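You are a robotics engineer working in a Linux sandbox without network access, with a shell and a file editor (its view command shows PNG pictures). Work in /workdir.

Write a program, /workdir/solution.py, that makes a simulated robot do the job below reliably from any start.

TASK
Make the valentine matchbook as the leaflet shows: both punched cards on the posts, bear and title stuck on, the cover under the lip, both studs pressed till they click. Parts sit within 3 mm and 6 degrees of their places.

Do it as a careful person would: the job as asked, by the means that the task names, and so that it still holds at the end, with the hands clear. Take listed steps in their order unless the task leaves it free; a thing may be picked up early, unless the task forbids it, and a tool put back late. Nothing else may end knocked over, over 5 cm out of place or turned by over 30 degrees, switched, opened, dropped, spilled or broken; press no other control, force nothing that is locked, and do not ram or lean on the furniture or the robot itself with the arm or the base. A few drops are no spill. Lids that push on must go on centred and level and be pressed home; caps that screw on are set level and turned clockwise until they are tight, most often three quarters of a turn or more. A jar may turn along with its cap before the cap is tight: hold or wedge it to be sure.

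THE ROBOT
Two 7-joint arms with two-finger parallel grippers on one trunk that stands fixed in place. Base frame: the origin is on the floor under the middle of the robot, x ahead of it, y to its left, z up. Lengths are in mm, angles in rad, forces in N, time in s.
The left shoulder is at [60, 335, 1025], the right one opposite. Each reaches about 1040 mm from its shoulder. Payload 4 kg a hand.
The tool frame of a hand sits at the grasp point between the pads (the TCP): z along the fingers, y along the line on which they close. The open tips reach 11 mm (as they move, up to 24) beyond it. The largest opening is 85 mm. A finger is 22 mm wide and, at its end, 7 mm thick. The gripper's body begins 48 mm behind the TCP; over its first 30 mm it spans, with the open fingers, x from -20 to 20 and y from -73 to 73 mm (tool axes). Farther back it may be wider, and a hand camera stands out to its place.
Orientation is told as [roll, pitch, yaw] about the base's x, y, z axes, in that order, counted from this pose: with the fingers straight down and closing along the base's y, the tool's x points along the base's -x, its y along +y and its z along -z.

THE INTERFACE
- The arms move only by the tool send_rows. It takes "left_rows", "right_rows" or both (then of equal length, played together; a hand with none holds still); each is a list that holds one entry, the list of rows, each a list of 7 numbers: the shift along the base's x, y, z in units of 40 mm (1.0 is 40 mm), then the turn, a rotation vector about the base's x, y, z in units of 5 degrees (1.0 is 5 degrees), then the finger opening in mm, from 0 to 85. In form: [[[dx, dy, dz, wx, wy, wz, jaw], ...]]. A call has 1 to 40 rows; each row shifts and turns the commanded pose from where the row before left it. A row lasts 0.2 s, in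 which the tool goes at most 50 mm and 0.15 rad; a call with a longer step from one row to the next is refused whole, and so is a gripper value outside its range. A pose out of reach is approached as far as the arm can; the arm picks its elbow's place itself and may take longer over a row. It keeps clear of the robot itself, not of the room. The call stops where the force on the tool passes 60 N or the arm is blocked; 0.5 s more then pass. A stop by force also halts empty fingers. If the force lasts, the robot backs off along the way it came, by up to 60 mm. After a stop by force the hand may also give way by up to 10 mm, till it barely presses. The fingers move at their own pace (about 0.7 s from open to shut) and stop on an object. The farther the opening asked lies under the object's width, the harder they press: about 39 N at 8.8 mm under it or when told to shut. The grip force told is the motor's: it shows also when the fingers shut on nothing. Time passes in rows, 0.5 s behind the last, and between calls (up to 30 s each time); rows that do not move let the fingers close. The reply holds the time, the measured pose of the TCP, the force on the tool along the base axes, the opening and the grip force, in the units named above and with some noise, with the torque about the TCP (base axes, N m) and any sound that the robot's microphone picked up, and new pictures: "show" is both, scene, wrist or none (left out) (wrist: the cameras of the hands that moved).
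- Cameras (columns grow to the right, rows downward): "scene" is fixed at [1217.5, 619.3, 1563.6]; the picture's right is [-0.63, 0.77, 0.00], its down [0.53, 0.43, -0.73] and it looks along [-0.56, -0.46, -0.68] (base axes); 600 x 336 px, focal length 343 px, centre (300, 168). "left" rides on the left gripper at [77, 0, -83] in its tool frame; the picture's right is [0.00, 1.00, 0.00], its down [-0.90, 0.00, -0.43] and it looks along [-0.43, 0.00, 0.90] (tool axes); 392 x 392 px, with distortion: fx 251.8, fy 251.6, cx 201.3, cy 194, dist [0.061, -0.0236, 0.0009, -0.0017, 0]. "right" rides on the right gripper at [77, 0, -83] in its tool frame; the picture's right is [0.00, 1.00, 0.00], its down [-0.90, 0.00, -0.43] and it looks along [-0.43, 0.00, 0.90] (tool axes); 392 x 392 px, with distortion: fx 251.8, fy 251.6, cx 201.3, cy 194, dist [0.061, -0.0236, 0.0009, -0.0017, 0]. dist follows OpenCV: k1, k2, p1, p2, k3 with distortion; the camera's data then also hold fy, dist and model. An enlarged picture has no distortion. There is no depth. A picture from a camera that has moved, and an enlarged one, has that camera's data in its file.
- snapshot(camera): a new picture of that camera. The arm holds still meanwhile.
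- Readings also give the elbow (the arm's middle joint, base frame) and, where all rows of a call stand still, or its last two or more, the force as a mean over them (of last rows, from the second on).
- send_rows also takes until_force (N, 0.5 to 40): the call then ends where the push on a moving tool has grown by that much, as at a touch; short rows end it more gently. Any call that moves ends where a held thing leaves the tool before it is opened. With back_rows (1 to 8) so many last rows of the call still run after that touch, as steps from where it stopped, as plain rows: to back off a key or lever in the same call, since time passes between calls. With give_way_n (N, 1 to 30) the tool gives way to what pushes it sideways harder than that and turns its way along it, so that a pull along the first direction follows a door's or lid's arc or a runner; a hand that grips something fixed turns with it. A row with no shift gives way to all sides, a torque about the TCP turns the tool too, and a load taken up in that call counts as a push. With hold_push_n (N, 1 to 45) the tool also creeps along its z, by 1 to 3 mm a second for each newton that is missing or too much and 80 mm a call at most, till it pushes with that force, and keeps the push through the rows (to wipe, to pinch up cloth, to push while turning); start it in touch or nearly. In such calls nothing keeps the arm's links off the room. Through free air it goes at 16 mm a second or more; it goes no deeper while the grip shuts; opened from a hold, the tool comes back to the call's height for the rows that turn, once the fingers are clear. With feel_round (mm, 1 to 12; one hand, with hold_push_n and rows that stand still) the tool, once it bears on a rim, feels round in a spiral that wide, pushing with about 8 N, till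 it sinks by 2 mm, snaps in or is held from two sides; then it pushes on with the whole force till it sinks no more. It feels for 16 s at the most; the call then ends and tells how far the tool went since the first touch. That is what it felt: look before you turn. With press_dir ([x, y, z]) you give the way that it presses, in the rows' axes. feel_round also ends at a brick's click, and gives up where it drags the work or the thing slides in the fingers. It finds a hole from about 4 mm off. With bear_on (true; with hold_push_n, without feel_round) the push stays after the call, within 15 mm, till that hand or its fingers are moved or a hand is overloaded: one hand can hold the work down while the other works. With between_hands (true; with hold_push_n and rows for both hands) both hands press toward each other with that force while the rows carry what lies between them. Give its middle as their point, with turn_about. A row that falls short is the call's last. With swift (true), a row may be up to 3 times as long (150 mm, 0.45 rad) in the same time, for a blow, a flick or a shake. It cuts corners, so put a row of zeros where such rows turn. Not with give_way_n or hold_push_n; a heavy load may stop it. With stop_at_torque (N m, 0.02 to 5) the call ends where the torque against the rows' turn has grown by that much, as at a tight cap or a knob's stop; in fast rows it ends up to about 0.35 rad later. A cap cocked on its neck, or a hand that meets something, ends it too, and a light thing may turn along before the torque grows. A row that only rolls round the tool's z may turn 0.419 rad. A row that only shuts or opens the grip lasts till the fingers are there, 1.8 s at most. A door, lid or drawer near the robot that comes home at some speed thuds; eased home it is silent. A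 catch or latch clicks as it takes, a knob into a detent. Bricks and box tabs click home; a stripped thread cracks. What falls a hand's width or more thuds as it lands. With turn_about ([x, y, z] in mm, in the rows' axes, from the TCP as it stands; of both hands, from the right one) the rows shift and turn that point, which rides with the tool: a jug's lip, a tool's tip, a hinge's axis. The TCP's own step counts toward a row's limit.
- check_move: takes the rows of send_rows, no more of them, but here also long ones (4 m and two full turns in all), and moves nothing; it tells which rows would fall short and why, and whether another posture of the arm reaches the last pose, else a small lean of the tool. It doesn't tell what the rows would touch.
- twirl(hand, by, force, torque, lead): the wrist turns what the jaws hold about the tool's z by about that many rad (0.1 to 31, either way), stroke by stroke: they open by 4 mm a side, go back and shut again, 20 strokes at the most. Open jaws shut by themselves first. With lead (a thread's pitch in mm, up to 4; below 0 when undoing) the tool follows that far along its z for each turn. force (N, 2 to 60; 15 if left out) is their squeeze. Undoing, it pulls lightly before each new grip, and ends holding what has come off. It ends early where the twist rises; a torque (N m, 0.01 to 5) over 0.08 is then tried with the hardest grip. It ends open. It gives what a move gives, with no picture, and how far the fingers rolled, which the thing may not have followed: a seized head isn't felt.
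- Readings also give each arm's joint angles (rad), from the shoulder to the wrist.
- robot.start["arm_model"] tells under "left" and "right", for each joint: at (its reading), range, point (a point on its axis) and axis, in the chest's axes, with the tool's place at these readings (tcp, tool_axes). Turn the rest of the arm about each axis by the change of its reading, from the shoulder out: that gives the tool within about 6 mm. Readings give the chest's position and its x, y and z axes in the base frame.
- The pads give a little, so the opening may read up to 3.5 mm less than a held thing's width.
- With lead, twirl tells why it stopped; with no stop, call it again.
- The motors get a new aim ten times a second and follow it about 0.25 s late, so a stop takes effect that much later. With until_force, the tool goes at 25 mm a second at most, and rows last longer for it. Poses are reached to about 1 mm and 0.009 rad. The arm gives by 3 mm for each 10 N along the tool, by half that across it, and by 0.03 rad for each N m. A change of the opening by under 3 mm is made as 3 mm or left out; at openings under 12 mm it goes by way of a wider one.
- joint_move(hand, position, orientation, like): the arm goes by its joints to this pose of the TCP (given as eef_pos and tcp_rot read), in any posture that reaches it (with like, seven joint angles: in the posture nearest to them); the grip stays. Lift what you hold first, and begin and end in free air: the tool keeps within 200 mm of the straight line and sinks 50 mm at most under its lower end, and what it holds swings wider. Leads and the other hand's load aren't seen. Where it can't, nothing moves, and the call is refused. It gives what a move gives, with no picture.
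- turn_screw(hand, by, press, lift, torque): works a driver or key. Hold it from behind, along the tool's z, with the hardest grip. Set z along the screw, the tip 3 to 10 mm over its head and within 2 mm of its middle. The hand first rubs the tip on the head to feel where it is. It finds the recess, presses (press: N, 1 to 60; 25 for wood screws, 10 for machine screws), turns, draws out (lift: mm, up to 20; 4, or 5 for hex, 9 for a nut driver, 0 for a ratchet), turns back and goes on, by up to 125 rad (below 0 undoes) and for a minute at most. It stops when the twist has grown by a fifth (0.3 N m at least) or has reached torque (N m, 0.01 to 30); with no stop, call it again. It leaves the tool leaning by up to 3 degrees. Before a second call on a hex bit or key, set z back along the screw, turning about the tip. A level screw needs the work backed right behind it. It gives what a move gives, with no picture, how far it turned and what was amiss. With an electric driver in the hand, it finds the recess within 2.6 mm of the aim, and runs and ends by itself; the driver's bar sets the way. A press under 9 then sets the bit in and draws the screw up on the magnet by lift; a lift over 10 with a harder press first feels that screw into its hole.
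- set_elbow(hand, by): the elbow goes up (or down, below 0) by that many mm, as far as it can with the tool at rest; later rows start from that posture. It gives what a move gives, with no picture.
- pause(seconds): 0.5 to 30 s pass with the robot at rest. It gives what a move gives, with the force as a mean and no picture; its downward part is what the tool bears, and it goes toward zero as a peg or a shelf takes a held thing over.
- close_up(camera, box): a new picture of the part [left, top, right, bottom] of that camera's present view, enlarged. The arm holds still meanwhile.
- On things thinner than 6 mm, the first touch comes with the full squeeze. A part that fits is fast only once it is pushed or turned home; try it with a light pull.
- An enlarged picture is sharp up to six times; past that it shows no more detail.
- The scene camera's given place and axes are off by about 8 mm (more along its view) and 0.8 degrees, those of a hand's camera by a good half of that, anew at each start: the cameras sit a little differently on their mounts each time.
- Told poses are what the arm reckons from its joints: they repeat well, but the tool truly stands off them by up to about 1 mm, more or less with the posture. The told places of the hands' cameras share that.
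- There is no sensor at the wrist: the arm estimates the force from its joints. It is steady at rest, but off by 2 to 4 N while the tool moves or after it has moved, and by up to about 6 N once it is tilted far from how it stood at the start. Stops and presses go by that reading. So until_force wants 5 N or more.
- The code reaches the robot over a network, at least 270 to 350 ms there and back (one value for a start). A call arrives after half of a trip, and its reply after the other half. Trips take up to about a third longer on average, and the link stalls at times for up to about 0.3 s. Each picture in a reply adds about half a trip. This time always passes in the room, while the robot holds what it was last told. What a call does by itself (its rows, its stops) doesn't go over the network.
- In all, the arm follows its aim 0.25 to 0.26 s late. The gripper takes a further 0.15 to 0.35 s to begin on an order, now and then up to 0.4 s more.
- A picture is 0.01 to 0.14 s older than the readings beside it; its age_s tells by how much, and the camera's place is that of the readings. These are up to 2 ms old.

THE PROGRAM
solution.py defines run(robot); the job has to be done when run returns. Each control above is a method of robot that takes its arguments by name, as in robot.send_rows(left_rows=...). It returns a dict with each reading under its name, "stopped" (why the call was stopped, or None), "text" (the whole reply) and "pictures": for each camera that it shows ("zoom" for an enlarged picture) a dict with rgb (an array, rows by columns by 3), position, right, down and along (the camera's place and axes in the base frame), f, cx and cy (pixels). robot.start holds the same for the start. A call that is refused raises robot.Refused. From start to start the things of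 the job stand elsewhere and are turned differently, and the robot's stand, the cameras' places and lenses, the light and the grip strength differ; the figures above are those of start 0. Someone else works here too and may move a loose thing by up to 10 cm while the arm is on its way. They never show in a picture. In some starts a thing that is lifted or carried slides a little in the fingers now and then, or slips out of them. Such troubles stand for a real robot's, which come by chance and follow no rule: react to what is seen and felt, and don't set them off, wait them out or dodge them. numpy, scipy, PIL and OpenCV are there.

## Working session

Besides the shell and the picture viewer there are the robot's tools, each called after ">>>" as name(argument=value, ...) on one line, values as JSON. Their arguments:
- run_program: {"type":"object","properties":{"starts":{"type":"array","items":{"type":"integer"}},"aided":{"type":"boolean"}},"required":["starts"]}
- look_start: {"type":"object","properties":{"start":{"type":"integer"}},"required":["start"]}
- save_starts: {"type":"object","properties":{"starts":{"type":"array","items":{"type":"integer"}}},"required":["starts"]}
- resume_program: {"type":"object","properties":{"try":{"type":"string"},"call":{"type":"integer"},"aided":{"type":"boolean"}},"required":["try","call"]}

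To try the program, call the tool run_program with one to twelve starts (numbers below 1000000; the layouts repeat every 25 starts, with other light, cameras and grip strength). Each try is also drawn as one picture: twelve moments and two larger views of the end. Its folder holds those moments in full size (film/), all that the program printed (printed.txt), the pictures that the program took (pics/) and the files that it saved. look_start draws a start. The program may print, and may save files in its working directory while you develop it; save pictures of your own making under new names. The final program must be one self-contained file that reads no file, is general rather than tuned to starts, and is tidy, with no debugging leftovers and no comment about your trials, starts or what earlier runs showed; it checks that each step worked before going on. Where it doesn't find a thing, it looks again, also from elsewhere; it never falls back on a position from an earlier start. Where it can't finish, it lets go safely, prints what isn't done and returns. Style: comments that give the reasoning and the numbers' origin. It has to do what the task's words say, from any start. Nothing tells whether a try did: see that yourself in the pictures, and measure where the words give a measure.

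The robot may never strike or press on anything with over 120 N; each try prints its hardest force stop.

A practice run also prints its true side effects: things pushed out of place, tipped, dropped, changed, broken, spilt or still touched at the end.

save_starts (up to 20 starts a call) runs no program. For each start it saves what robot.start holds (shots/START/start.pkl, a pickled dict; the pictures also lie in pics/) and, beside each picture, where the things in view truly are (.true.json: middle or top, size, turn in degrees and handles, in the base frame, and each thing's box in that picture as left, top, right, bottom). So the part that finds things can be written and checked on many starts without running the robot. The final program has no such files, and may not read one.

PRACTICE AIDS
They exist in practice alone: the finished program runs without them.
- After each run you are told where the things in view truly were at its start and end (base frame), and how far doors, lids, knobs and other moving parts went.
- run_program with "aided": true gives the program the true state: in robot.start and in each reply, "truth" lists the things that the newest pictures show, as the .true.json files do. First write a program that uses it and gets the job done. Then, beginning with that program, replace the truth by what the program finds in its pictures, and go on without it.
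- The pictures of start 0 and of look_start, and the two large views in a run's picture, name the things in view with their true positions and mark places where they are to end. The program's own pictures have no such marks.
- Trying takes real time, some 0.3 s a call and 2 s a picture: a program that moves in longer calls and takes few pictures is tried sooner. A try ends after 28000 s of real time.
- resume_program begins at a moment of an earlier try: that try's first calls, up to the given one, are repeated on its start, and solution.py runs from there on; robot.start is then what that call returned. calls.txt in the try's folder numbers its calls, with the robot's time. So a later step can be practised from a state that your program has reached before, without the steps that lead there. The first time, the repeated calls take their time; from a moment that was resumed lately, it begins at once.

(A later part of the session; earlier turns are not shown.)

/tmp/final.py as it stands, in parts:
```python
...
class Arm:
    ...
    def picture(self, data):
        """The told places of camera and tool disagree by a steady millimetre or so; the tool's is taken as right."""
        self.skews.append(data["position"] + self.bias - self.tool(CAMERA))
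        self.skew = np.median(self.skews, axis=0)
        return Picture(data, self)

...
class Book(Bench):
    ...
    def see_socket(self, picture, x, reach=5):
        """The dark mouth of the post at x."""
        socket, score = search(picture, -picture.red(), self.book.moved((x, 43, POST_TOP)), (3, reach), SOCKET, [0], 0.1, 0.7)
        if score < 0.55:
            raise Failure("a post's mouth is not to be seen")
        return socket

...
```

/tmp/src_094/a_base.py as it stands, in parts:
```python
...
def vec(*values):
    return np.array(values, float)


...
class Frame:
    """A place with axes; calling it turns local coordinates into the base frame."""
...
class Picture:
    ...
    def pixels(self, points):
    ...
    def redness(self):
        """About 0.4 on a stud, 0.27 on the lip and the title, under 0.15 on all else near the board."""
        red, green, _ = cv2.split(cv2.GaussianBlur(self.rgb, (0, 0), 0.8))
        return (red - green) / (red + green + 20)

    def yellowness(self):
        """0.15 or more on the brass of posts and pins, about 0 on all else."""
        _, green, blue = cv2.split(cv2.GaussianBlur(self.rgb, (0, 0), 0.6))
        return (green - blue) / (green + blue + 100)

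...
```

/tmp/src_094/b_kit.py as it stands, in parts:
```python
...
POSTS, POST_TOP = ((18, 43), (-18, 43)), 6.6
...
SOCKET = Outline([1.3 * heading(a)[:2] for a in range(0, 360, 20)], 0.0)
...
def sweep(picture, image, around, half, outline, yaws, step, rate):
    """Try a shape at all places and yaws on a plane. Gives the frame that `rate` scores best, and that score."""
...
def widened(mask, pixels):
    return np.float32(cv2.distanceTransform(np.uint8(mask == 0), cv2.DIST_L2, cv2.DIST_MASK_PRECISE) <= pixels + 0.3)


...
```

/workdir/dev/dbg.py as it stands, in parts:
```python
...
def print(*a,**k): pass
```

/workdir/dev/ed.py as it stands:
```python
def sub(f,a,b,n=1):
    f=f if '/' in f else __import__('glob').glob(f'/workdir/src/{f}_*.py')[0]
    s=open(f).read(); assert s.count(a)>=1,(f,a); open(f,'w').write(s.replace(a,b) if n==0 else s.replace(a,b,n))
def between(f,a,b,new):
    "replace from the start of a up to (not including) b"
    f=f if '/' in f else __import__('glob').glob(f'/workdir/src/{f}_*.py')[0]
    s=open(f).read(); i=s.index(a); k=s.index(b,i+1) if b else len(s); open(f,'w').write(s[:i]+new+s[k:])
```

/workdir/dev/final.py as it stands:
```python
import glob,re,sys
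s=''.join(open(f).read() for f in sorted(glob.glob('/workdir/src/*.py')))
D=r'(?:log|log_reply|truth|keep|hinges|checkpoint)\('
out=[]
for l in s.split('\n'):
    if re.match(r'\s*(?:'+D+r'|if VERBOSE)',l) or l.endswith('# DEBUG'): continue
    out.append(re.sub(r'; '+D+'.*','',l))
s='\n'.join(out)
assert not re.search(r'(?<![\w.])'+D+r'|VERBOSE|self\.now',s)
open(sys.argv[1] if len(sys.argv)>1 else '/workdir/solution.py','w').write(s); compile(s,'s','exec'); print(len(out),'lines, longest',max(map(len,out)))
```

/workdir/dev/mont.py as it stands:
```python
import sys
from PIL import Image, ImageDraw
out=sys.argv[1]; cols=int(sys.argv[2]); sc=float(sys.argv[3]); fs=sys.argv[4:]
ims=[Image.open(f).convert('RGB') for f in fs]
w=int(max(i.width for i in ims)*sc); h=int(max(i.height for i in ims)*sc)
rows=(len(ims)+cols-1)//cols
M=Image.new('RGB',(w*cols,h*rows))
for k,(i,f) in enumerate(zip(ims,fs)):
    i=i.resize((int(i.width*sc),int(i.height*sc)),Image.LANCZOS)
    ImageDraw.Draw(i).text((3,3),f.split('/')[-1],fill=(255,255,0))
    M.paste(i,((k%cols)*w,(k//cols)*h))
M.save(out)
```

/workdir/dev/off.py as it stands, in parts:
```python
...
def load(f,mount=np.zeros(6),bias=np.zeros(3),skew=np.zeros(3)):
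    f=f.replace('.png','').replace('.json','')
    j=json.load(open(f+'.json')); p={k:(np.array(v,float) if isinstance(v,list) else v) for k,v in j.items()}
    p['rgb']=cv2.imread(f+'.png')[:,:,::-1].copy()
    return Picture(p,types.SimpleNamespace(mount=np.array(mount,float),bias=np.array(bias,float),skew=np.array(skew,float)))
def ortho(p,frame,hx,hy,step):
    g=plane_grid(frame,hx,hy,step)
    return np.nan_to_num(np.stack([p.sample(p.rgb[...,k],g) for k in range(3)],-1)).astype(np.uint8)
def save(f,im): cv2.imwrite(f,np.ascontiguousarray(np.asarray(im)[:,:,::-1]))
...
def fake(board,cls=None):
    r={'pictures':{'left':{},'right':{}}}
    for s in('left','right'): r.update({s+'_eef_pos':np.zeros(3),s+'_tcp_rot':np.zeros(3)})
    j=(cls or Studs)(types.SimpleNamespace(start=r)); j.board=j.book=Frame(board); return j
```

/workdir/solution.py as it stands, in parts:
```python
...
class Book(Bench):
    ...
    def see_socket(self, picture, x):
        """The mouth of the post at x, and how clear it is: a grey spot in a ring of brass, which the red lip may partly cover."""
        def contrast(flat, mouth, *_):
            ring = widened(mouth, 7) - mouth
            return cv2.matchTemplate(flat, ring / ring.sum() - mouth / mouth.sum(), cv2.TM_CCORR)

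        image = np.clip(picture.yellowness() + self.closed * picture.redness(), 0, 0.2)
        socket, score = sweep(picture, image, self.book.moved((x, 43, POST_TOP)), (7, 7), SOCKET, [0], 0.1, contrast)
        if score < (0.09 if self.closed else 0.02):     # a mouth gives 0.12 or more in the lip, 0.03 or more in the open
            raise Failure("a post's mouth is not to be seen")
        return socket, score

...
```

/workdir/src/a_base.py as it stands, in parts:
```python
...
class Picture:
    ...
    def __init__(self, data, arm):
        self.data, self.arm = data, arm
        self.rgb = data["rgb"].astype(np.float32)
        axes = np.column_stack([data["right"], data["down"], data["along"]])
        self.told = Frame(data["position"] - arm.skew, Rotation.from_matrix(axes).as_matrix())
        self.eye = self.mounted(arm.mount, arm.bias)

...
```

View /tmp/m.png

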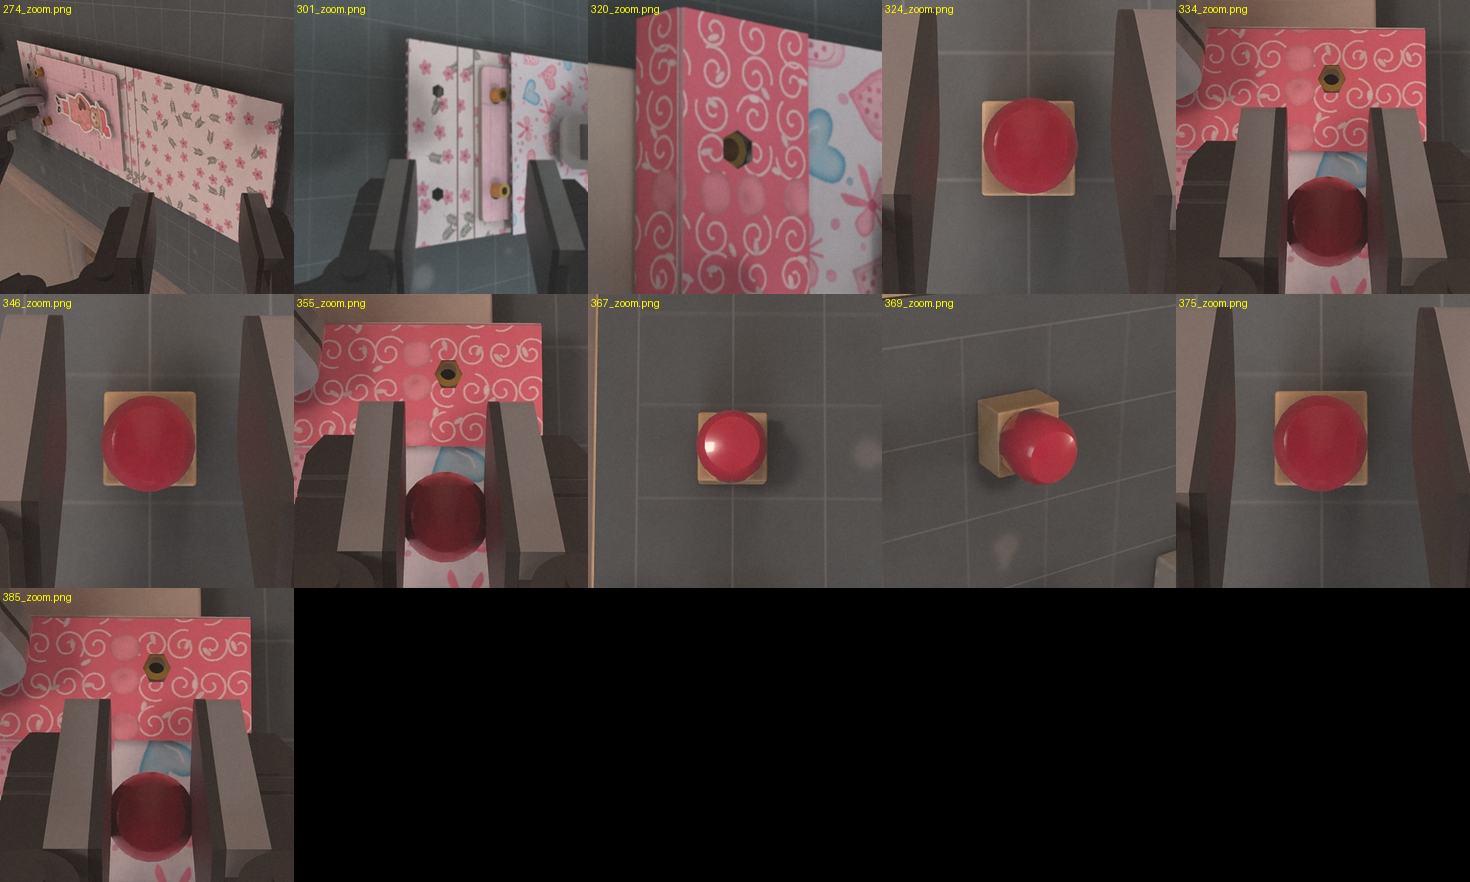

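```bash
cd /workdir && cat dev/bench.py dev/t_socket.py; grep -n "def yellowness" -B8 -A14 src/a_base.py; grep -n "def sweep" -A30 src/a_base.py; grep -n "^SOCKET" src/*.py; grep -n "def widened" -A5 src/*.py; grep -n "def tint" -A5 src/*.py
```

```text
exec(open('/workdir/dev/off.py').read())
import pickle,zlib
def job_from(f):
    st=pickle.loads(zlib.decompress(open(f,'rb').read()))
    r={'pictures':{'left':{},'right':{}}}
    for s in('left','right'): r.update({s+'_eef_pos':np.zeros(3),s+'_tcp_rot':np.zeros(3)})
    return restore(types.SimpleNamespace(start=r),Matchbook,st)
def cases(pattern):
    "run dir, time, part name, true centre, yaw, tile files, found files"
    for d in sorted(glob.glob('/workdir/runs/'+pattern)):
        L=open(d+'/log.txt').read().split('\n'); tiles=sorted(glob.glob(d+'/k*_tile.pkl')); T=[float(f.split('/k')[-1].split('_')[0]) for f in tiles]
        for i,l in enumerate(L):
            m=re.match(r'([\d.]+) spotted (blue card|pink card|bear|title)',l)
            if not m: continue
            t=float(m.group(1)); k=T.index(t)
            tr=next((x for x in (re.search(m.group(2)+r' ?(?:sticker)?:(\[.*?\]) y(\S+) t(\d+)',q) for q in L[i:i+14]) if x),None)
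            if not tr: continue
            sts=[f for f in sorted(glob.glob(d+'/s*.st')) if float(f.split('/s')[-1].split('_')[0])<=t]
            fo=[f for f in sorted(glob.glob(d+'/k*_found.pkl')) if t<float(f.split('/k')[-1].split('_')[0])<t+18]
            yield d,t,m.group(2),np.array(eval(tr.group(1)),float),float(tr.group(2)),tiles[k-3:k+1],fo,sts[-1]
def zoom_at(d,t,j,side='right'):
    Z=[float(c.split()[1]) for c in open(d+'/calls.txt') if 'close_up' in c]
    F=sorted(glob.glob(d+'/pics/*_zoom.png'),key=lambda f:int(f.split('/')[-1].split('_')[0])); a=getattr(j,side)
    return load(F[sum(z<=t for z in Z)],a.mount,a.bias,a.skew)
def pics(d,kind,t,n=1,side='right',j=None):
    "the last n pictures of this kind up to time t"
    C=[c.split() for c in open(d+'/calls.txt') if 'close_up' in c or 'snapshot' in c]
    F=sorted([f for f in glob.glob(d+'/pics/*.png') if not f.split('/')[-1].startswith('000_')],key=lambda f:int(f.split('/')[-1].split('_')[0]))
    assert len(F)==len(C),(len(F),len(C))
    a=getattr(j,side)
    return [load(f,a.mount,a.bias,a.skew) for f in [f for f,c in zip(F,C) if float(c[1])<=t+.7 and f.endswith(f'_{kind}.png')][-n:]]
def job_at(d,t):
    return job_from([f for f in sorted(glob.glob(d+'/s*.st')) if float(f.split('/s')[-1].split('_')[0])<=t][-1])
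exec(open('/workdir/dev/bench.py').read())
def sockets():
    for d in sorted(glob.glob('/workdir/runs/047_*')):
        j=job_from(sorted(glob.glob(d+'/s*setup.st'))[0]); L=open(d+'/log.txt').read().split('\n'); n=0
        sts=sorted(glob.glob(d+'/s*.st'))
        for i,l in enumerate(L):
            m=re.match(r'([\d.]+) socket (\[.*?\])',l)
            if not m or n>7: continue
            t=float(m.group(1)); n+=1
            prev=[q for q in L[:i] if re.match(r'[\d.]+ (gripped|plan) (left|right)',q)][-1]
            closed=any('CHECKPOINT folded' in q for q in L[:i]); side='right' if closed else prev.split()[2]
            jj=job_from([f for f in sts if float(f.split('/s')[-1].split('_')[0])<=t][-1])
            yield d[-7:],t,zoom_at(d,t,j,side),jj.book.moved(eval(m.group(2)))
    d='/workdir/runs/048_start36'; j=job_from(sorted(glob.glob('/workdir/runs/047_start36/s*stud2.st'))[0])
    for t in (587.9,605.4,714.6,761.0): yield '48',t,zoom_at(d,t,j),j.book.moved((-18,41.5,POST_TOP))
def contrast(flat,shape,*_):
    ring=cv2.dilate(shape,cv2.getStructuringElement(cv2.MORPH_ELLIPSE,(15,15)))-shape
    return cv2.matchTemplate(flat,ring/ring.sum()-shape/shape.sum(),cv2.TM_CCORR)
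ims=[]
for d,t,p,g in sockets():
    r,gr,b=cv2.split(cv2.GaussianBlur(p.rgb,(0,0),.6))
    c=np.minimum((r-b)/(r+b+100),0.2); y=np.maximum(p.yellowness(),0)
    A=sweep(p,c,g,(7,7),SOCKET,[0],.1,contrast); B=sweep(p,y+c,g,(7,7),SOCKET,[0],.1,contrast)
    print(d[-2:],t,*[f'{g.local(f.origin)[:2].round(1)} {s:.2f}' for f,s in (A,B)],end=' | ' if len(ims)%2==0 else '\n')
    im=np.ascontiguousarray(ortho(p,A[0],4,4,.0625)); cv2.circle(im,(64,64),int(1.3/.0625),(0,255,0),1); ims.append(im)
while len(ims)%10: ims.append(0*ims[0])
save('/tmp/m.png',np.vstack([np.hstack(ims[i:i+10]) for i in range(0,len(ims),10)]))
160-        """The mat is dark blue-green, so every part stands out from it in the red channel."""
161-        return self.rgb[..., 0]
162-
163-    def redness(self):
164-        """About 0.4 on a stud, 0.27 on the lip and the title, under 0.15 on all else near the board."""
165-        red, green, _ = cv2.split(cv2.GaussianBlur(self.rgb, (0, 0), 0.8))
166-        return (red - green) / (red + green + 20)
167-
168:    def yellowness(self):
169-        """0.15 or more on the brass of posts and pins, about 0 on all else."""
170-        _, green, blue = cv2.split(cv2.GaussianBlur(self.rgb, (0, 0), 0.6))
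171-        return (green - blue) / (green + blue + 100)
172-
173-    def colour(self, points):
174-        return np.nan_to_num([np.nanmedian(self.sample(self.rgb[..., k], points)) for k in range(3)])
175-
176-    def likeness(self, colour, shade, limit):
177-        """Brightest where the picture has this colour; all that differs by over `limit` is equally dark."""
178-        change = tint(cv2.GaussianBlur(self.rgb, (0, 0), 0.8), shade) - tint(colour, shade)
179-        return -np.minimum(np.linalg.norm(change, axis=2), limit).astype(np.float32)
180-
181-
182-def plane_grid(frame, half_x, half_y, step):
src/b_kit.py:11:SOCKET = Outline([1.3 * heading(a)[:2] for a in range(0, 360, 20)], 0.0)
src/b_kit.py:105:def widened(mask, pixels):
src/b_kit.py-106-    return np.float32(cv2.distanceTransform(np.uint8(mask == 0), cv2.DIST_L2, cv2.DIST_MASK_PRECISE) <= pixels + 0.3)
src/b_kit.py-107-
src/b_kit.py-108-
src/b_kit.py-109-def search(picture, image, around, half, outline, yaws, step=2.0, rim=8.0):
src/b_kit.py-110-    """Where a bright shape with a dark rim fits best. Gives its frame and the correlation."""
src/a_base.py:121:def tint(rgb, shade=0.33):
src/a_base.py-122-    """Colours on a log scale on which a shadow counts `shade` times as much as a change of hue."""
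src/a_base.py-123-    logs = np.log(np.float32(rgb) + 10)
src/a_base.py-124-    return logs - (1 - shade) * logs.mean(-1, keepdims=True)
src/a_base.py-125-
src/a_base.py-126-
```

```bash
cd /workdir && cat dev/off.py; grep -n "def sweep" -A28 src/b_kit.py; python3 - <<'P'
import cv2,numpy as np
im=cv2.imread('/workdir/runs/096_start186/pics/334_zoom.png')[...,::-1].astype(np.float32); print(im.shape)
r,g,b=cv2.split(cv2.GaussianBlur(im,(0,0),.7))
y=(g-b)/(g+b+100); rd=(r-g)/(r+g+20)
cx,cy=207,105
for dx in range(-22,23,3): print(dx,im[cy,cx+dx],y[cy,cx+dx].round(3),rd[cy,cx+dx].round(3), '|', im[cy+dx,cx],y[cy+dx,cx].round(3),rd[cy+dx,cx].round(3))
P
```

```text
import glob,json,re,os,types
for _f in sorted(glob.glob('/workdir/src/*.py')): exec(compile(open(_f).read(),_f,'exec'))
exec(open('/workdir/dev/dbg.py').read()); del print
def log(*a): print(*[_fmt(v) for v in a])
def load(f,mount=np.zeros(6),bias=np.zeros(3),skew=np.zeros(3)):
    f=f.replace('.png','').replace('.json','')
    j=json.load(open(f+'.json')); p={k:(np.array(v,float) if isinstance(v,list) else v) for k,v in j.items()}
    p['rgb']=cv2.imread(f+'.png')[:,:,::-1].copy()
    return Picture(p,types.SimpleNamespace(mount=np.array(mount,float),bias=np.array(bias,float),skew=np.array(skew,float)))
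def ortho(p,frame,hx,hy,step):
    g=plane_grid(frame,hx,hy,step)
    return np.nan_to_num(np.stack([p.sample(p.rgb[...,k],g) for k in range(3)],-1)).astype(np.uint8)
def save(f,im): cv2.imwrite(f,np.ascontiguousarray(np.asarray(im)[:,:,::-1]))
def mounts(d):
    return [np.array(eval(re.search(r'mount (\[.*?\])',l).group(1))) for l in open(d+'/log.txt') if ' mount ' in l]
def draw(p,pts,col=(0,255,0),im=None,k=2):
    im=cv2.resize(p.rgb.astype(np.uint8),None,fx=k,fy=k,interpolation=cv2.INTER_CUBIC) if im is None else im
    for u in p.pixels(np.atleast_2d(pts)): cv2.circle(im,(int((u[0]*k-.5)*16),int((u[1]*k-.5)*16)),16,col,-1,cv2.LINE_AA,4)
    return im
def kept(f):
    import pickle; d,m,b,sk,kw=pickle.load(open(f,'rb'))
    return Picture(d,types.SimpleNamespace(mount=m,bias=b,skew=sk)),{k:_dec(v) for k,v in kw.items()}
def fake(board,cls=None):
    r={'pictures':{'left':{},'right':{}}}
    for s in('left','right'): r.update({s+'_eef_pos':np.zeros(3),s+'_tcp_rot':np.zeros(3)})
    j=(cls or Studs)(types.SimpleNamespace(start=r)); j.board=j.book=Frame(board); return j
91:def sweep(picture, image, around, half, outline, yaws, step, rate):
92-    """Try a shape at all places and yaws on a plane. Gives the frame that `rate` scores best, and that score."""
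93-    size = np.ceil((np.linalg.norm(outline.corners, axis=1).max() + 8) / step) * step
94-    flat = flatten(picture, image, around, half[0] + size, half[1] + size, step)
95-    best = (around, -np.inf)
96-    for yaw in yaws:
97-        score = rate(flat, paint(outline.corners, size, step, yaw).astype(np.float32), size, yaw)
98-        score = np.where(score <= 1, score, -1)         # a blank patch has no correlation
99-        i, j = np.unravel_index(score.argmax(), score.shape)
100-        if score[i, j] > best[1]:
101-            best = (around.moved(vec(i * step - half[0], j * step - half[1], 0), yaw * UP), float(score[i, j]))
102-    return best
103-
104-
105-def widened(mask, pixels):
106-    return np.float32(cv2.distanceTransform(np.uint8(mask == 0), cv2.DIST_L2, cv2.DIST_MASK_PRECISE) <= pixels + 0.3)
107-
108-
109-def search(picture, image, around, half, outline, yaws, step=2.0, rim=8.0):
110-    """Where a bright shape with a dark rim fits best. Gives its frame and the correlation."""
111-    def rate(flat, shape, *_):
112-        return cv2.matchTemplate(flat, shape, cv2.TM_CCOEFF_NORMED, mask=widened(shape, rim / step))
113-
114-    return sweep(picture, image, around, half, outline, yaws, step, rate)
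115-
116-
117-class Part:
118-    """A flat part, pinched across x. Its bed is given on the board, its place on the book."""
119-
(392, 392, 3)
-22 [196.  89.  98.] -0.03 0.352 | [185.  83.  90.] -0.026 0.352
-19 [185.  94.  96.] -0.006 0.318 | [150.  91.  88.] 0.018 0.241
-16 [114.  77.  43.] 0.149 0.193 | [113.  77.  43.] 0.147 0.16
-13 [115.  80.  42.] 0.172 0.156 | [88. 65. 47.] 0.09 0.134
-10 [52. 34. 15.] 0.112 0.143 | [91. 71. 54.] 0.067 0.118
-7 [38. 34. 31.] 0.019 0.056 | [85. 65. 54.] 0.051 0.116
-4 [42. 36. 34.] 0.01 0.068 | [41. 33. 31.] 0.015 0.085
-1 [40. 34. 30.] 0.018 0.064 | [42. 35. 33.] 0.014 0.067
2 [36. 30. 27.] 0.018 0.068 | [38. 32. 30.] 0.009 0.07
5 [42. 35. 32.] 0.015 0.074 | [38. 31. 29.] 0.016 0.085
8 [39. 29. 25.] 0.034 0.101 | [97. 73. 43.] 0.138 0.133
11 [110.  81.  54.] 0.115 0.133 | [127.  91.  45.] 0.195 0.154
14 [124.  88.  46.] 0.181 0.155 | [130.  93.  48.] 0.185 0.155
17 [123.  82.  48.] 0.137 0.203 | [98. 58. 38.] 0.092 0.226
20 [192.  94. 100.] -0.017 0.331 | [194.  93.  99.] -0.019 0.328
```

```bash
cd /workdir && cat > dev/t_mouth.py <<'P'
exec(open('/workdir/dev/off.py').read())
from multiprocessing import Pool
def contrast(flat, mouth, *_):
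    ring = widened(mouth, 7) - mouth
    return cv2.matchTemplate(flat, ring / ring.sum() - mouth / mouth.sum(), cv2.TM_CCORR)
def one(d):
    out=[]
    F=sorted(glob.glob(d+'/pics/*_zoom.png')); F=[f for f in F if int(f.split('/')[-1][:3])>300]
    for f in F:
        im=cv2.imread(f)[...,::-1].astype(float)
        red=lambda a:np.median((a[...,0]-a[...,1])/(a[...,0]+a[...,1]+20))
        if im.shape[:2]!=(392,392) or red(im[280:310,190:215])<.25 or red(im[60:130,110:160])<.15 or red(im[60:130,250:290])<.15 or red(im[180:300,110:130])>.15: continue
        p=load(f); j=json.load(open(f[:-4]+'.json'))
        ray=np.array(j['along'])+np.array(j['right'])*(207-j['cx'])/j['f']+np.array(j['down'])*(105-j['cy'])/j['f']
        e=np.array(j['position']); c=e+ray*(768+POST_TOP-e[2])/ray[2]
        g=Frame(c,np.eye(3)); image=np.clip(p.yellowness()+p.redness(),0,.2)
        s,a=sweep(p,image,g,(7,7),SOCKET,[0],.1,contrast)
        n=max(sweep(p,image,Frame(s.origin+vec(dx,0,0),np.eye(3)),(3,5),SOCKET,[0],.1,contrast)[1] for dx in(-8,8))
        t=np.ascontiguousarray(ortho(p,s,4,4,.0833)); cv2.circle(t,(48,48),int(1.3/.0833),(0,255,0),1); cv2.putText(t,f'{d[-3:]} {a:.3f}',(1,10),0,.35,(255,255,0))
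        out.append((d[-3:],a,n,t))
        if len(out)>=3: break
    return out
R=sum(Pool(6).map(one,sorted(glob.glob('/workdir/runs/09[46]_*'))),[])
print(' | '.join(f'{d} {a:.3f} {n:.3f}' for d,a,n,t in R))
ims=[t for *_,t in R]
while len(ims)%13: ims.append(0*ims[0])
save('/tmp/m.png',np.vstack([np.hstack(ims[i:i+13]) for i in range(0,len(ims),13)]))
P
time python3 dev/t_mouth.py
```

```text
165 0.150 0.047 | 165 0.128 0.046 | 165 0.043 0.020 | 166 0.136 0.046 | 166 0.130 0.059 | 166 0.042 0.025 | 167 0.128 0.037 | 167 0.124 0.058 | 167 0.044 0.020 | 168 0.142 0.046 | 168 0.130 0.044 | 168 0.044 0.021 | 169 0.133 0.051 | 169 0.112 0.067 | 169 0.045 0.028 | 170 0.138 0.049 | 170 0.130 0.048 | 170 0.044 0.027 | 171 0.153 0.052 | 171 0.139 0.052 | 171 0.041 0.021 | 172 0.144 0.041 | 172 0.129 0.061 | 172 0.050 0.019 | 173 0.132 0.054 | 173 0.120 0.050 | 173 0.043 0.028 | 174 0.152 0.048 | 174 0.120 0.064 | 174 0.042 0.024 | 175 0.158 0.059 | 175 0.127 0.054 | 175 0.042 0.029 | 176 0.128 0.038 | 176 0.130 0.040 | 176 0.043 0.022 | 177 0.116 0.034 | 177 0.101 0.035 | 177 0.047 0.018 | 178 0.149 0.051 | 178 0.134 0.053 | 178 0.040 0.032 | 179 0.137 0.051 | 179 0.131 0.050 | 179 0.047 0.030 | 180 0.142 0.054 | 180 0.135 0.056 | 180 0.043 0.029 | 181 0.149 0.045 | 181 0.120 0.066 | 181 0.047 0.022 | 182 0.154 0.050 | 182 0.150 0.047 | 182 0.042 0.024 | 183 0.120 0.027 | 183 0.118 0.035 | 183 0.045 0.018 | 184 0.146 0.047 | 184 0.114 0.068 | 184 0.040 0.030 | 185 0.100 0.020 | 185 0.094 0.028 | 185 0.040 0.018 | 186 0.063 0.014 | 186 0.065 0.014 | 186 0.064 0.014 | 187 0.143 0.054 | 187 0.129 0.050 | 187 0.042 0.030 | 192 0.136 0.035 | 192 0.135 0.040 | 192 0.045 0.046
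real	0m5.790s
user	0m7.763s
sys	0m1.527s
```

View /tmp/m.png

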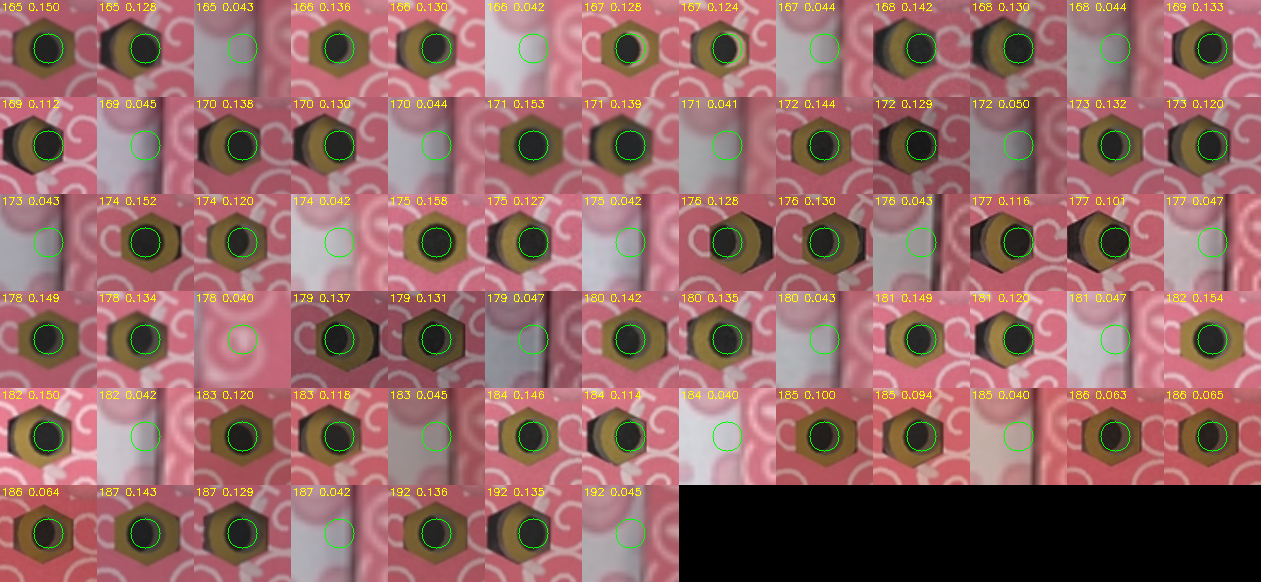

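```bash
cd /workdir && sed -i 's/g=Frame(c,np.eye(3)); image=np.clip(p.yellowness()+p.redness(),0,.2)/g=Frame(c,np.eye(3)); h=p.yellowness()+p.redness(); cast=max(np.percentile(h,20),0); image=np.clip(h-cast,0,.2)/; s/out.append((d\[-3:\],a,n,t))/out.append((d[-3:]+f" c{cast:.2f}",a,n,t))/; s/if len(out)>=3: break/if len(out)>=2: break/' dev/t_mouth.py && python3 dev/t_mouth.py; grep -n "redness()\|yellowness()" src/*.py | cut -c1-190
```

```text
165 c0.00 0.150 0.047 | 165 c0.01 0.129 0.048 | 166 c0.00 0.136 0.046 | 166 c0.00 0.130 0.059 | 167 c0.00 0.128 0.037 | 167 c0.00 0.125 0.059 | 168 c0.00 0.142 0.046 | 168 c0.00 0.130 0.044 | 169 c0.00 0.133 0.051 | 169 c0.00 0.112 0.067 | 170 c0.00 0.138 0.049 | 170 c0.00 0.130 0.048 | 171 c0.00 0.153 0.052 | 171 c0.00 0.139 0.052 | 172 c0.00 0.146 0.043 | 172 c0.00 0.131 0.063 | 173 c0.00 0.132 0.054 | 173 c0.00 0.120 0.050 | 174 c0.00 0.152 0.048 | 174 c0.00 0.120 0.064 | 175 c0.00 0.158 0.059 | 175 c0.00 0.127 0.054 | 176 c0.00 0.130 0.040 | 176 c0.01 0.133 0.043 | 177 c0.03 0.133 0.047 | 177 c0.03 0.118 0.045 | 178 c0.00 0.149 0.051 | 178 c0.00 0.134 0.053 | 179 c0.00 0.137 0.051 | 179 c0.00 0.131 0.050 | 180 c0.00 0.142 0.054 | 180 c0.00 0.135 0.056 | 181 c0.00 0.149 0.045 | 181 c0.00 0.121 0.066 | 182 c0.00 0.154 0.050 | 182 c0.00 0.151 0.049 | 183 c0.03 0.144 0.044 | 183 c0.04 0.138 0.048 | 184 c0.00 0.146 0.047 | 184 c0.00 0.114 0.068 | 185 c0.06 0.145 0.043 | 185 c0.06 0.132 0.050 | 186 c0.08 0.128 0.042 | 186 c0.08 0.129 0.042 | 187 c0.00 0.143 0.054 | 187 c0.00 0.129 0.050 | 192 c0.01 0.140 0.040 | 192 c0.01 0.137 0.044
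src/b_kit.py:207:        return search(picture, picture.redness(), around, half, self.outline, yaws, step, 4)
src/d_parts.py:40:            frame = fit(picture, picture.redness(), raised(self.book, COVER_TOP), LIP, 4)[0]
src/d_parts.py:60:        image, outline, height = (picture.redness(), LIP, COVER_TOP) if self.closed else (picture.red(), WRAP, 0)
src/d_parts.py:74:        image = np.clip(picture.yellowness() + self.closed * picture.redness(), 0, 0.2)
src/e_folds.py:118:        brass = picture.sample(picture.yellowness(), plane_grid(hole, 0.5, 2.5, 0.1)).mean(0) > 0.065
src/f_studs.py:42:    for blob in red_blobs(picture.redness(), pixel):
src/f_studs.py:76:    brass = [np.median(np.nan_to_num(picture.sample(picture.yellowness(), pin))) for picture, _ in views
src/f_studs.py:136:            redness = flatten(picture, picture.redness(), plane, 150, 150, 1.0)
src/f_studs.py:377:            lip = np.nanmedian(picture.sample(picture.redness(), plane_grid(self.book.moved((x, 37, LIP_TOP)), 4, 2, 1)))
```

View /tmp/m.png

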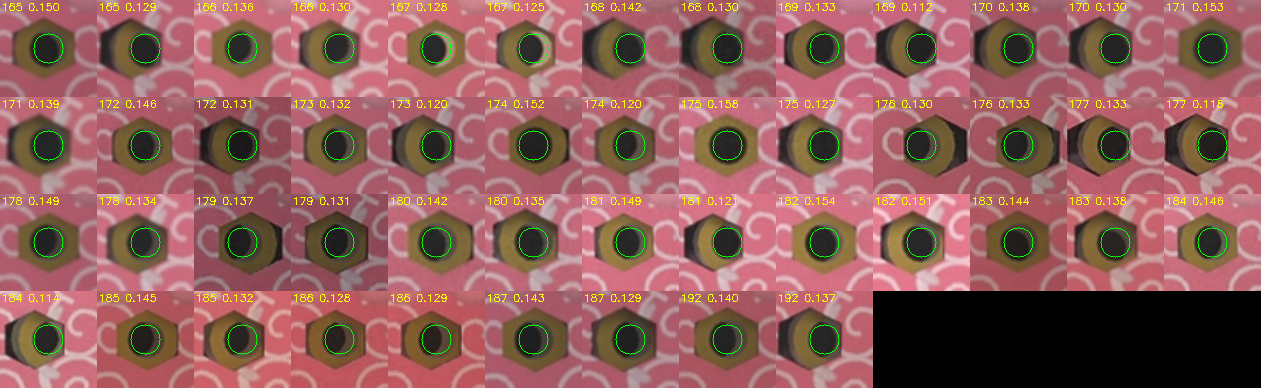

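```bash
cd /workdir && python3 - <<'P'
import sys; sys.path.insert(0,'dev')
from ed import *
sub('d','''        image = np.clip(picture.yellowness() + self.closed * picture.redness(), 0, 0.2)
''','''        hue = picture.yellowness() + self.closed * picture.redness()
        cast = max(np.percentile(hue, 20), 0)           # what warm light adds; a fifth of the picture or more is grey
        image = np.clip(hue - cast, 0, 0.2)
''')
sub('d','''        if score < (0.09 if self.closed else 0.02):     # a mouth gives 0.12 or more in the lip, 0.03 or more in the open
''','''        if score < (0.08 if self.closed else 0.02):     # a mouth gives 0.11 or more in the lip, 0.03 or more in the open
''')
P
python3 dev/final.py && cp solution.py /tmp/final_097.py && rm -rf /tmp/src_097 && cp -r src /tmp/src_097 && grep -n "def see_socket" -A30 solution.py && python3 - <<'P'
exec(open('/workdir/dev/off.py').read())
j=fake(np.array([690.,-80,768])); j.closed=True
p=load('/workdir/runs/096_start186/pics/334_zoom.png'); j.book=Frame(np.array([693.,-89,768]),np.eye(3))
print(j.see_socket(p,18)[1])
P
L=$(for d in runs/096_*; do ls $d/pics/*_zoom.png | tail -2 | head -1; done); python3 dev/mont.py /tmp/m.png 4 0.9 $L
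```

```text
1851 lines, longest 130
912:    def see_socket(self, picture, x):
913-        """The mouth of the post at x, and how clear it is: a grey spot in a ring of brass, which the red lip may partly cover."""
914-        def contrast(flat, mouth, *_):
915-            ring = widened(mouth, 7) - mouth
916-            return cv2.matchTemplate(flat, ring / ring.sum() - mouth / mouth.sum(), cv2.TM_CCORR)
917-
918-        hue = picture.yellowness() + self.closed * picture.redness()
919-        cast = max(np.percentile(hue, 20), 0)           # what warm light adds; a fifth of the picture or more is grey
920-        image = np.clip(hue - cast, 0, 0.2)
921-        socket, score = sweep(picture, image, self.book.moved((x, 43, POST_TOP)), (7, 7), SOCKET, [0], 0.1, contrast)
922-        if score < (0.08 if self.closed else 0.02):     # a mouth gives 0.11 or more in the lip, 0.03 or more in the open
923-            raise Failure("a post's mouth is not to be seen")
924-        return socket, score
925-
926-    def find_posts(self, picture):
927-        """The wrap's ends may be out of view, so only the posts tell its place along y. Glare may spoil one of them."""
928-        self.fit_book(picture)
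929-        sightings = []
930-        for x, y in POSTS:
931-            with suppress(Failure):
932-                socket, score = self.see_socket(picture, x)
933-                sightings.append((score, self.book.local(socket.origin) - (x, y, POST_TOP)))
934-        sightings = [seen for seen in sightings if abs(seen[1][0]) < 1.5]   # along x the wrap's sides are right to 0.5 mm
935-        if not sightings:
936-            raise Failure("the posts are not where they should be")
937-        clearest = max(sightings, key=lambda seen: seen[0])[1]
938-        self.book = self.book.moved(np.mean([shift for _, shift in sightings if np.linalg.norm(shift - clearest) < 1.5], 0))
939-
940-    def on_book(self, part, end=82):
941-        """Whether a part's middle lies on the book, short of this y."""
942-        x, y, z = self.book.local(part.frame.origin)
socket [15.4, 39.2, 6.6] 0.06
Traceback (most recent call last):
  File "<stdin>", line 4, in <module>
  File "/workdir/src/d_parts.py", line 80, in see_socket
    raise Failure("a post's mouth is not to be seen")
Failure: a post's mouth is not to be seen
```

View /tmp/m.png

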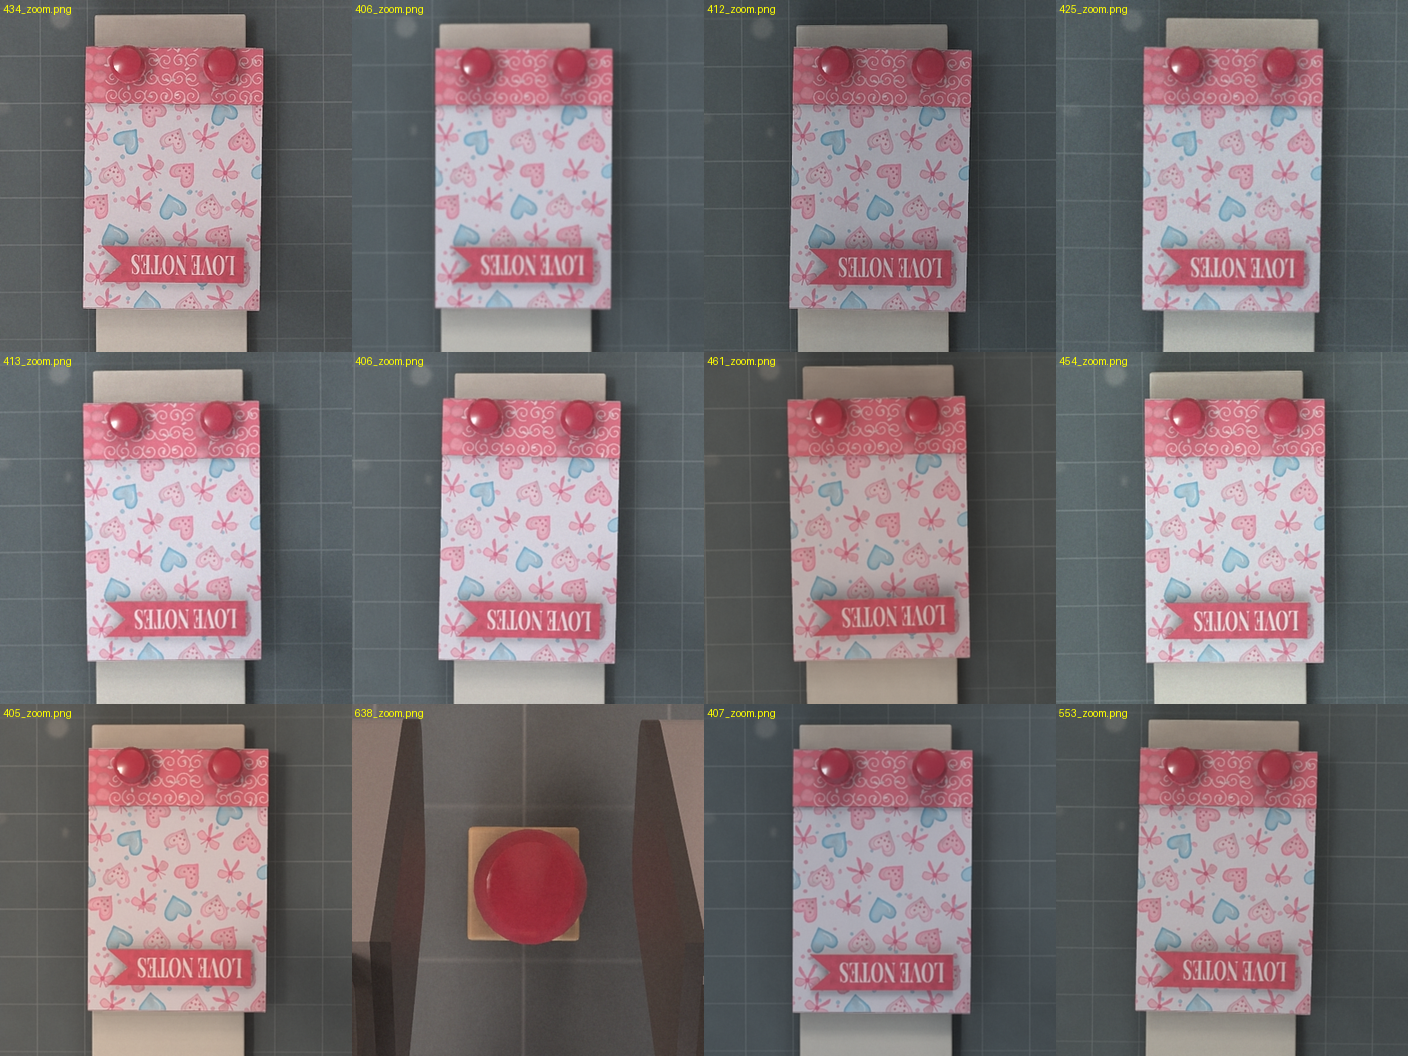

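```bash
cd /workdir && python3 - <<'P'
exec(open('/workdir/dev/off.py').read())
j=fake(np.array([690.,-80,768])); j.closed=True
for n in (334,355,385,647):
    f=f'/workdir/runs/096_start186/pics/{n}_zoom.png'
    p=load(f); J=json.load(open(f[:-4]+'.json'))
    ray=np.array(J['along'])+np.array(J['right'])*(207-J['cx'])/J['f']+np.array(J['down'])*(105-J['cy'])/J['f']
    e=np.array(J['position']); c=e+ray*(768+POST_TOP-e[2])/ray[2]
    j.book=Frame(c-vec(18,43,POST_TOP),np.eye(3)); print(j.book.origin, p.pixels(np.array([[711.,-46,768+POST_TOP]])))
    print(j.see_socket(p,18)[1])
P
```

```text
[697.06306379 -74.35776778 768.        ] [[176.71322856 215.86610428]]
socket [18.1, 43.3, 6.6] 0.13
0.12767530977725983
[697.19869212 -74.05015882 768.        ] [[176.26042613 217.80541612]]
socket [17.8, 43.2, 6.6] 0.13
0.1294674575328827
[696.79480883 -74.38302837 768.        ] [[179.16263736 216.02925363]]
socket [18.2, 43.3, 6.6] 0.13
0.12862591445446014
[697.04397014 -74.49161473 768.        ] [[176.06772802 215.62672829]]
socket [17.9, 43.2, 6.6] 0.12
0.12225707620382309
```

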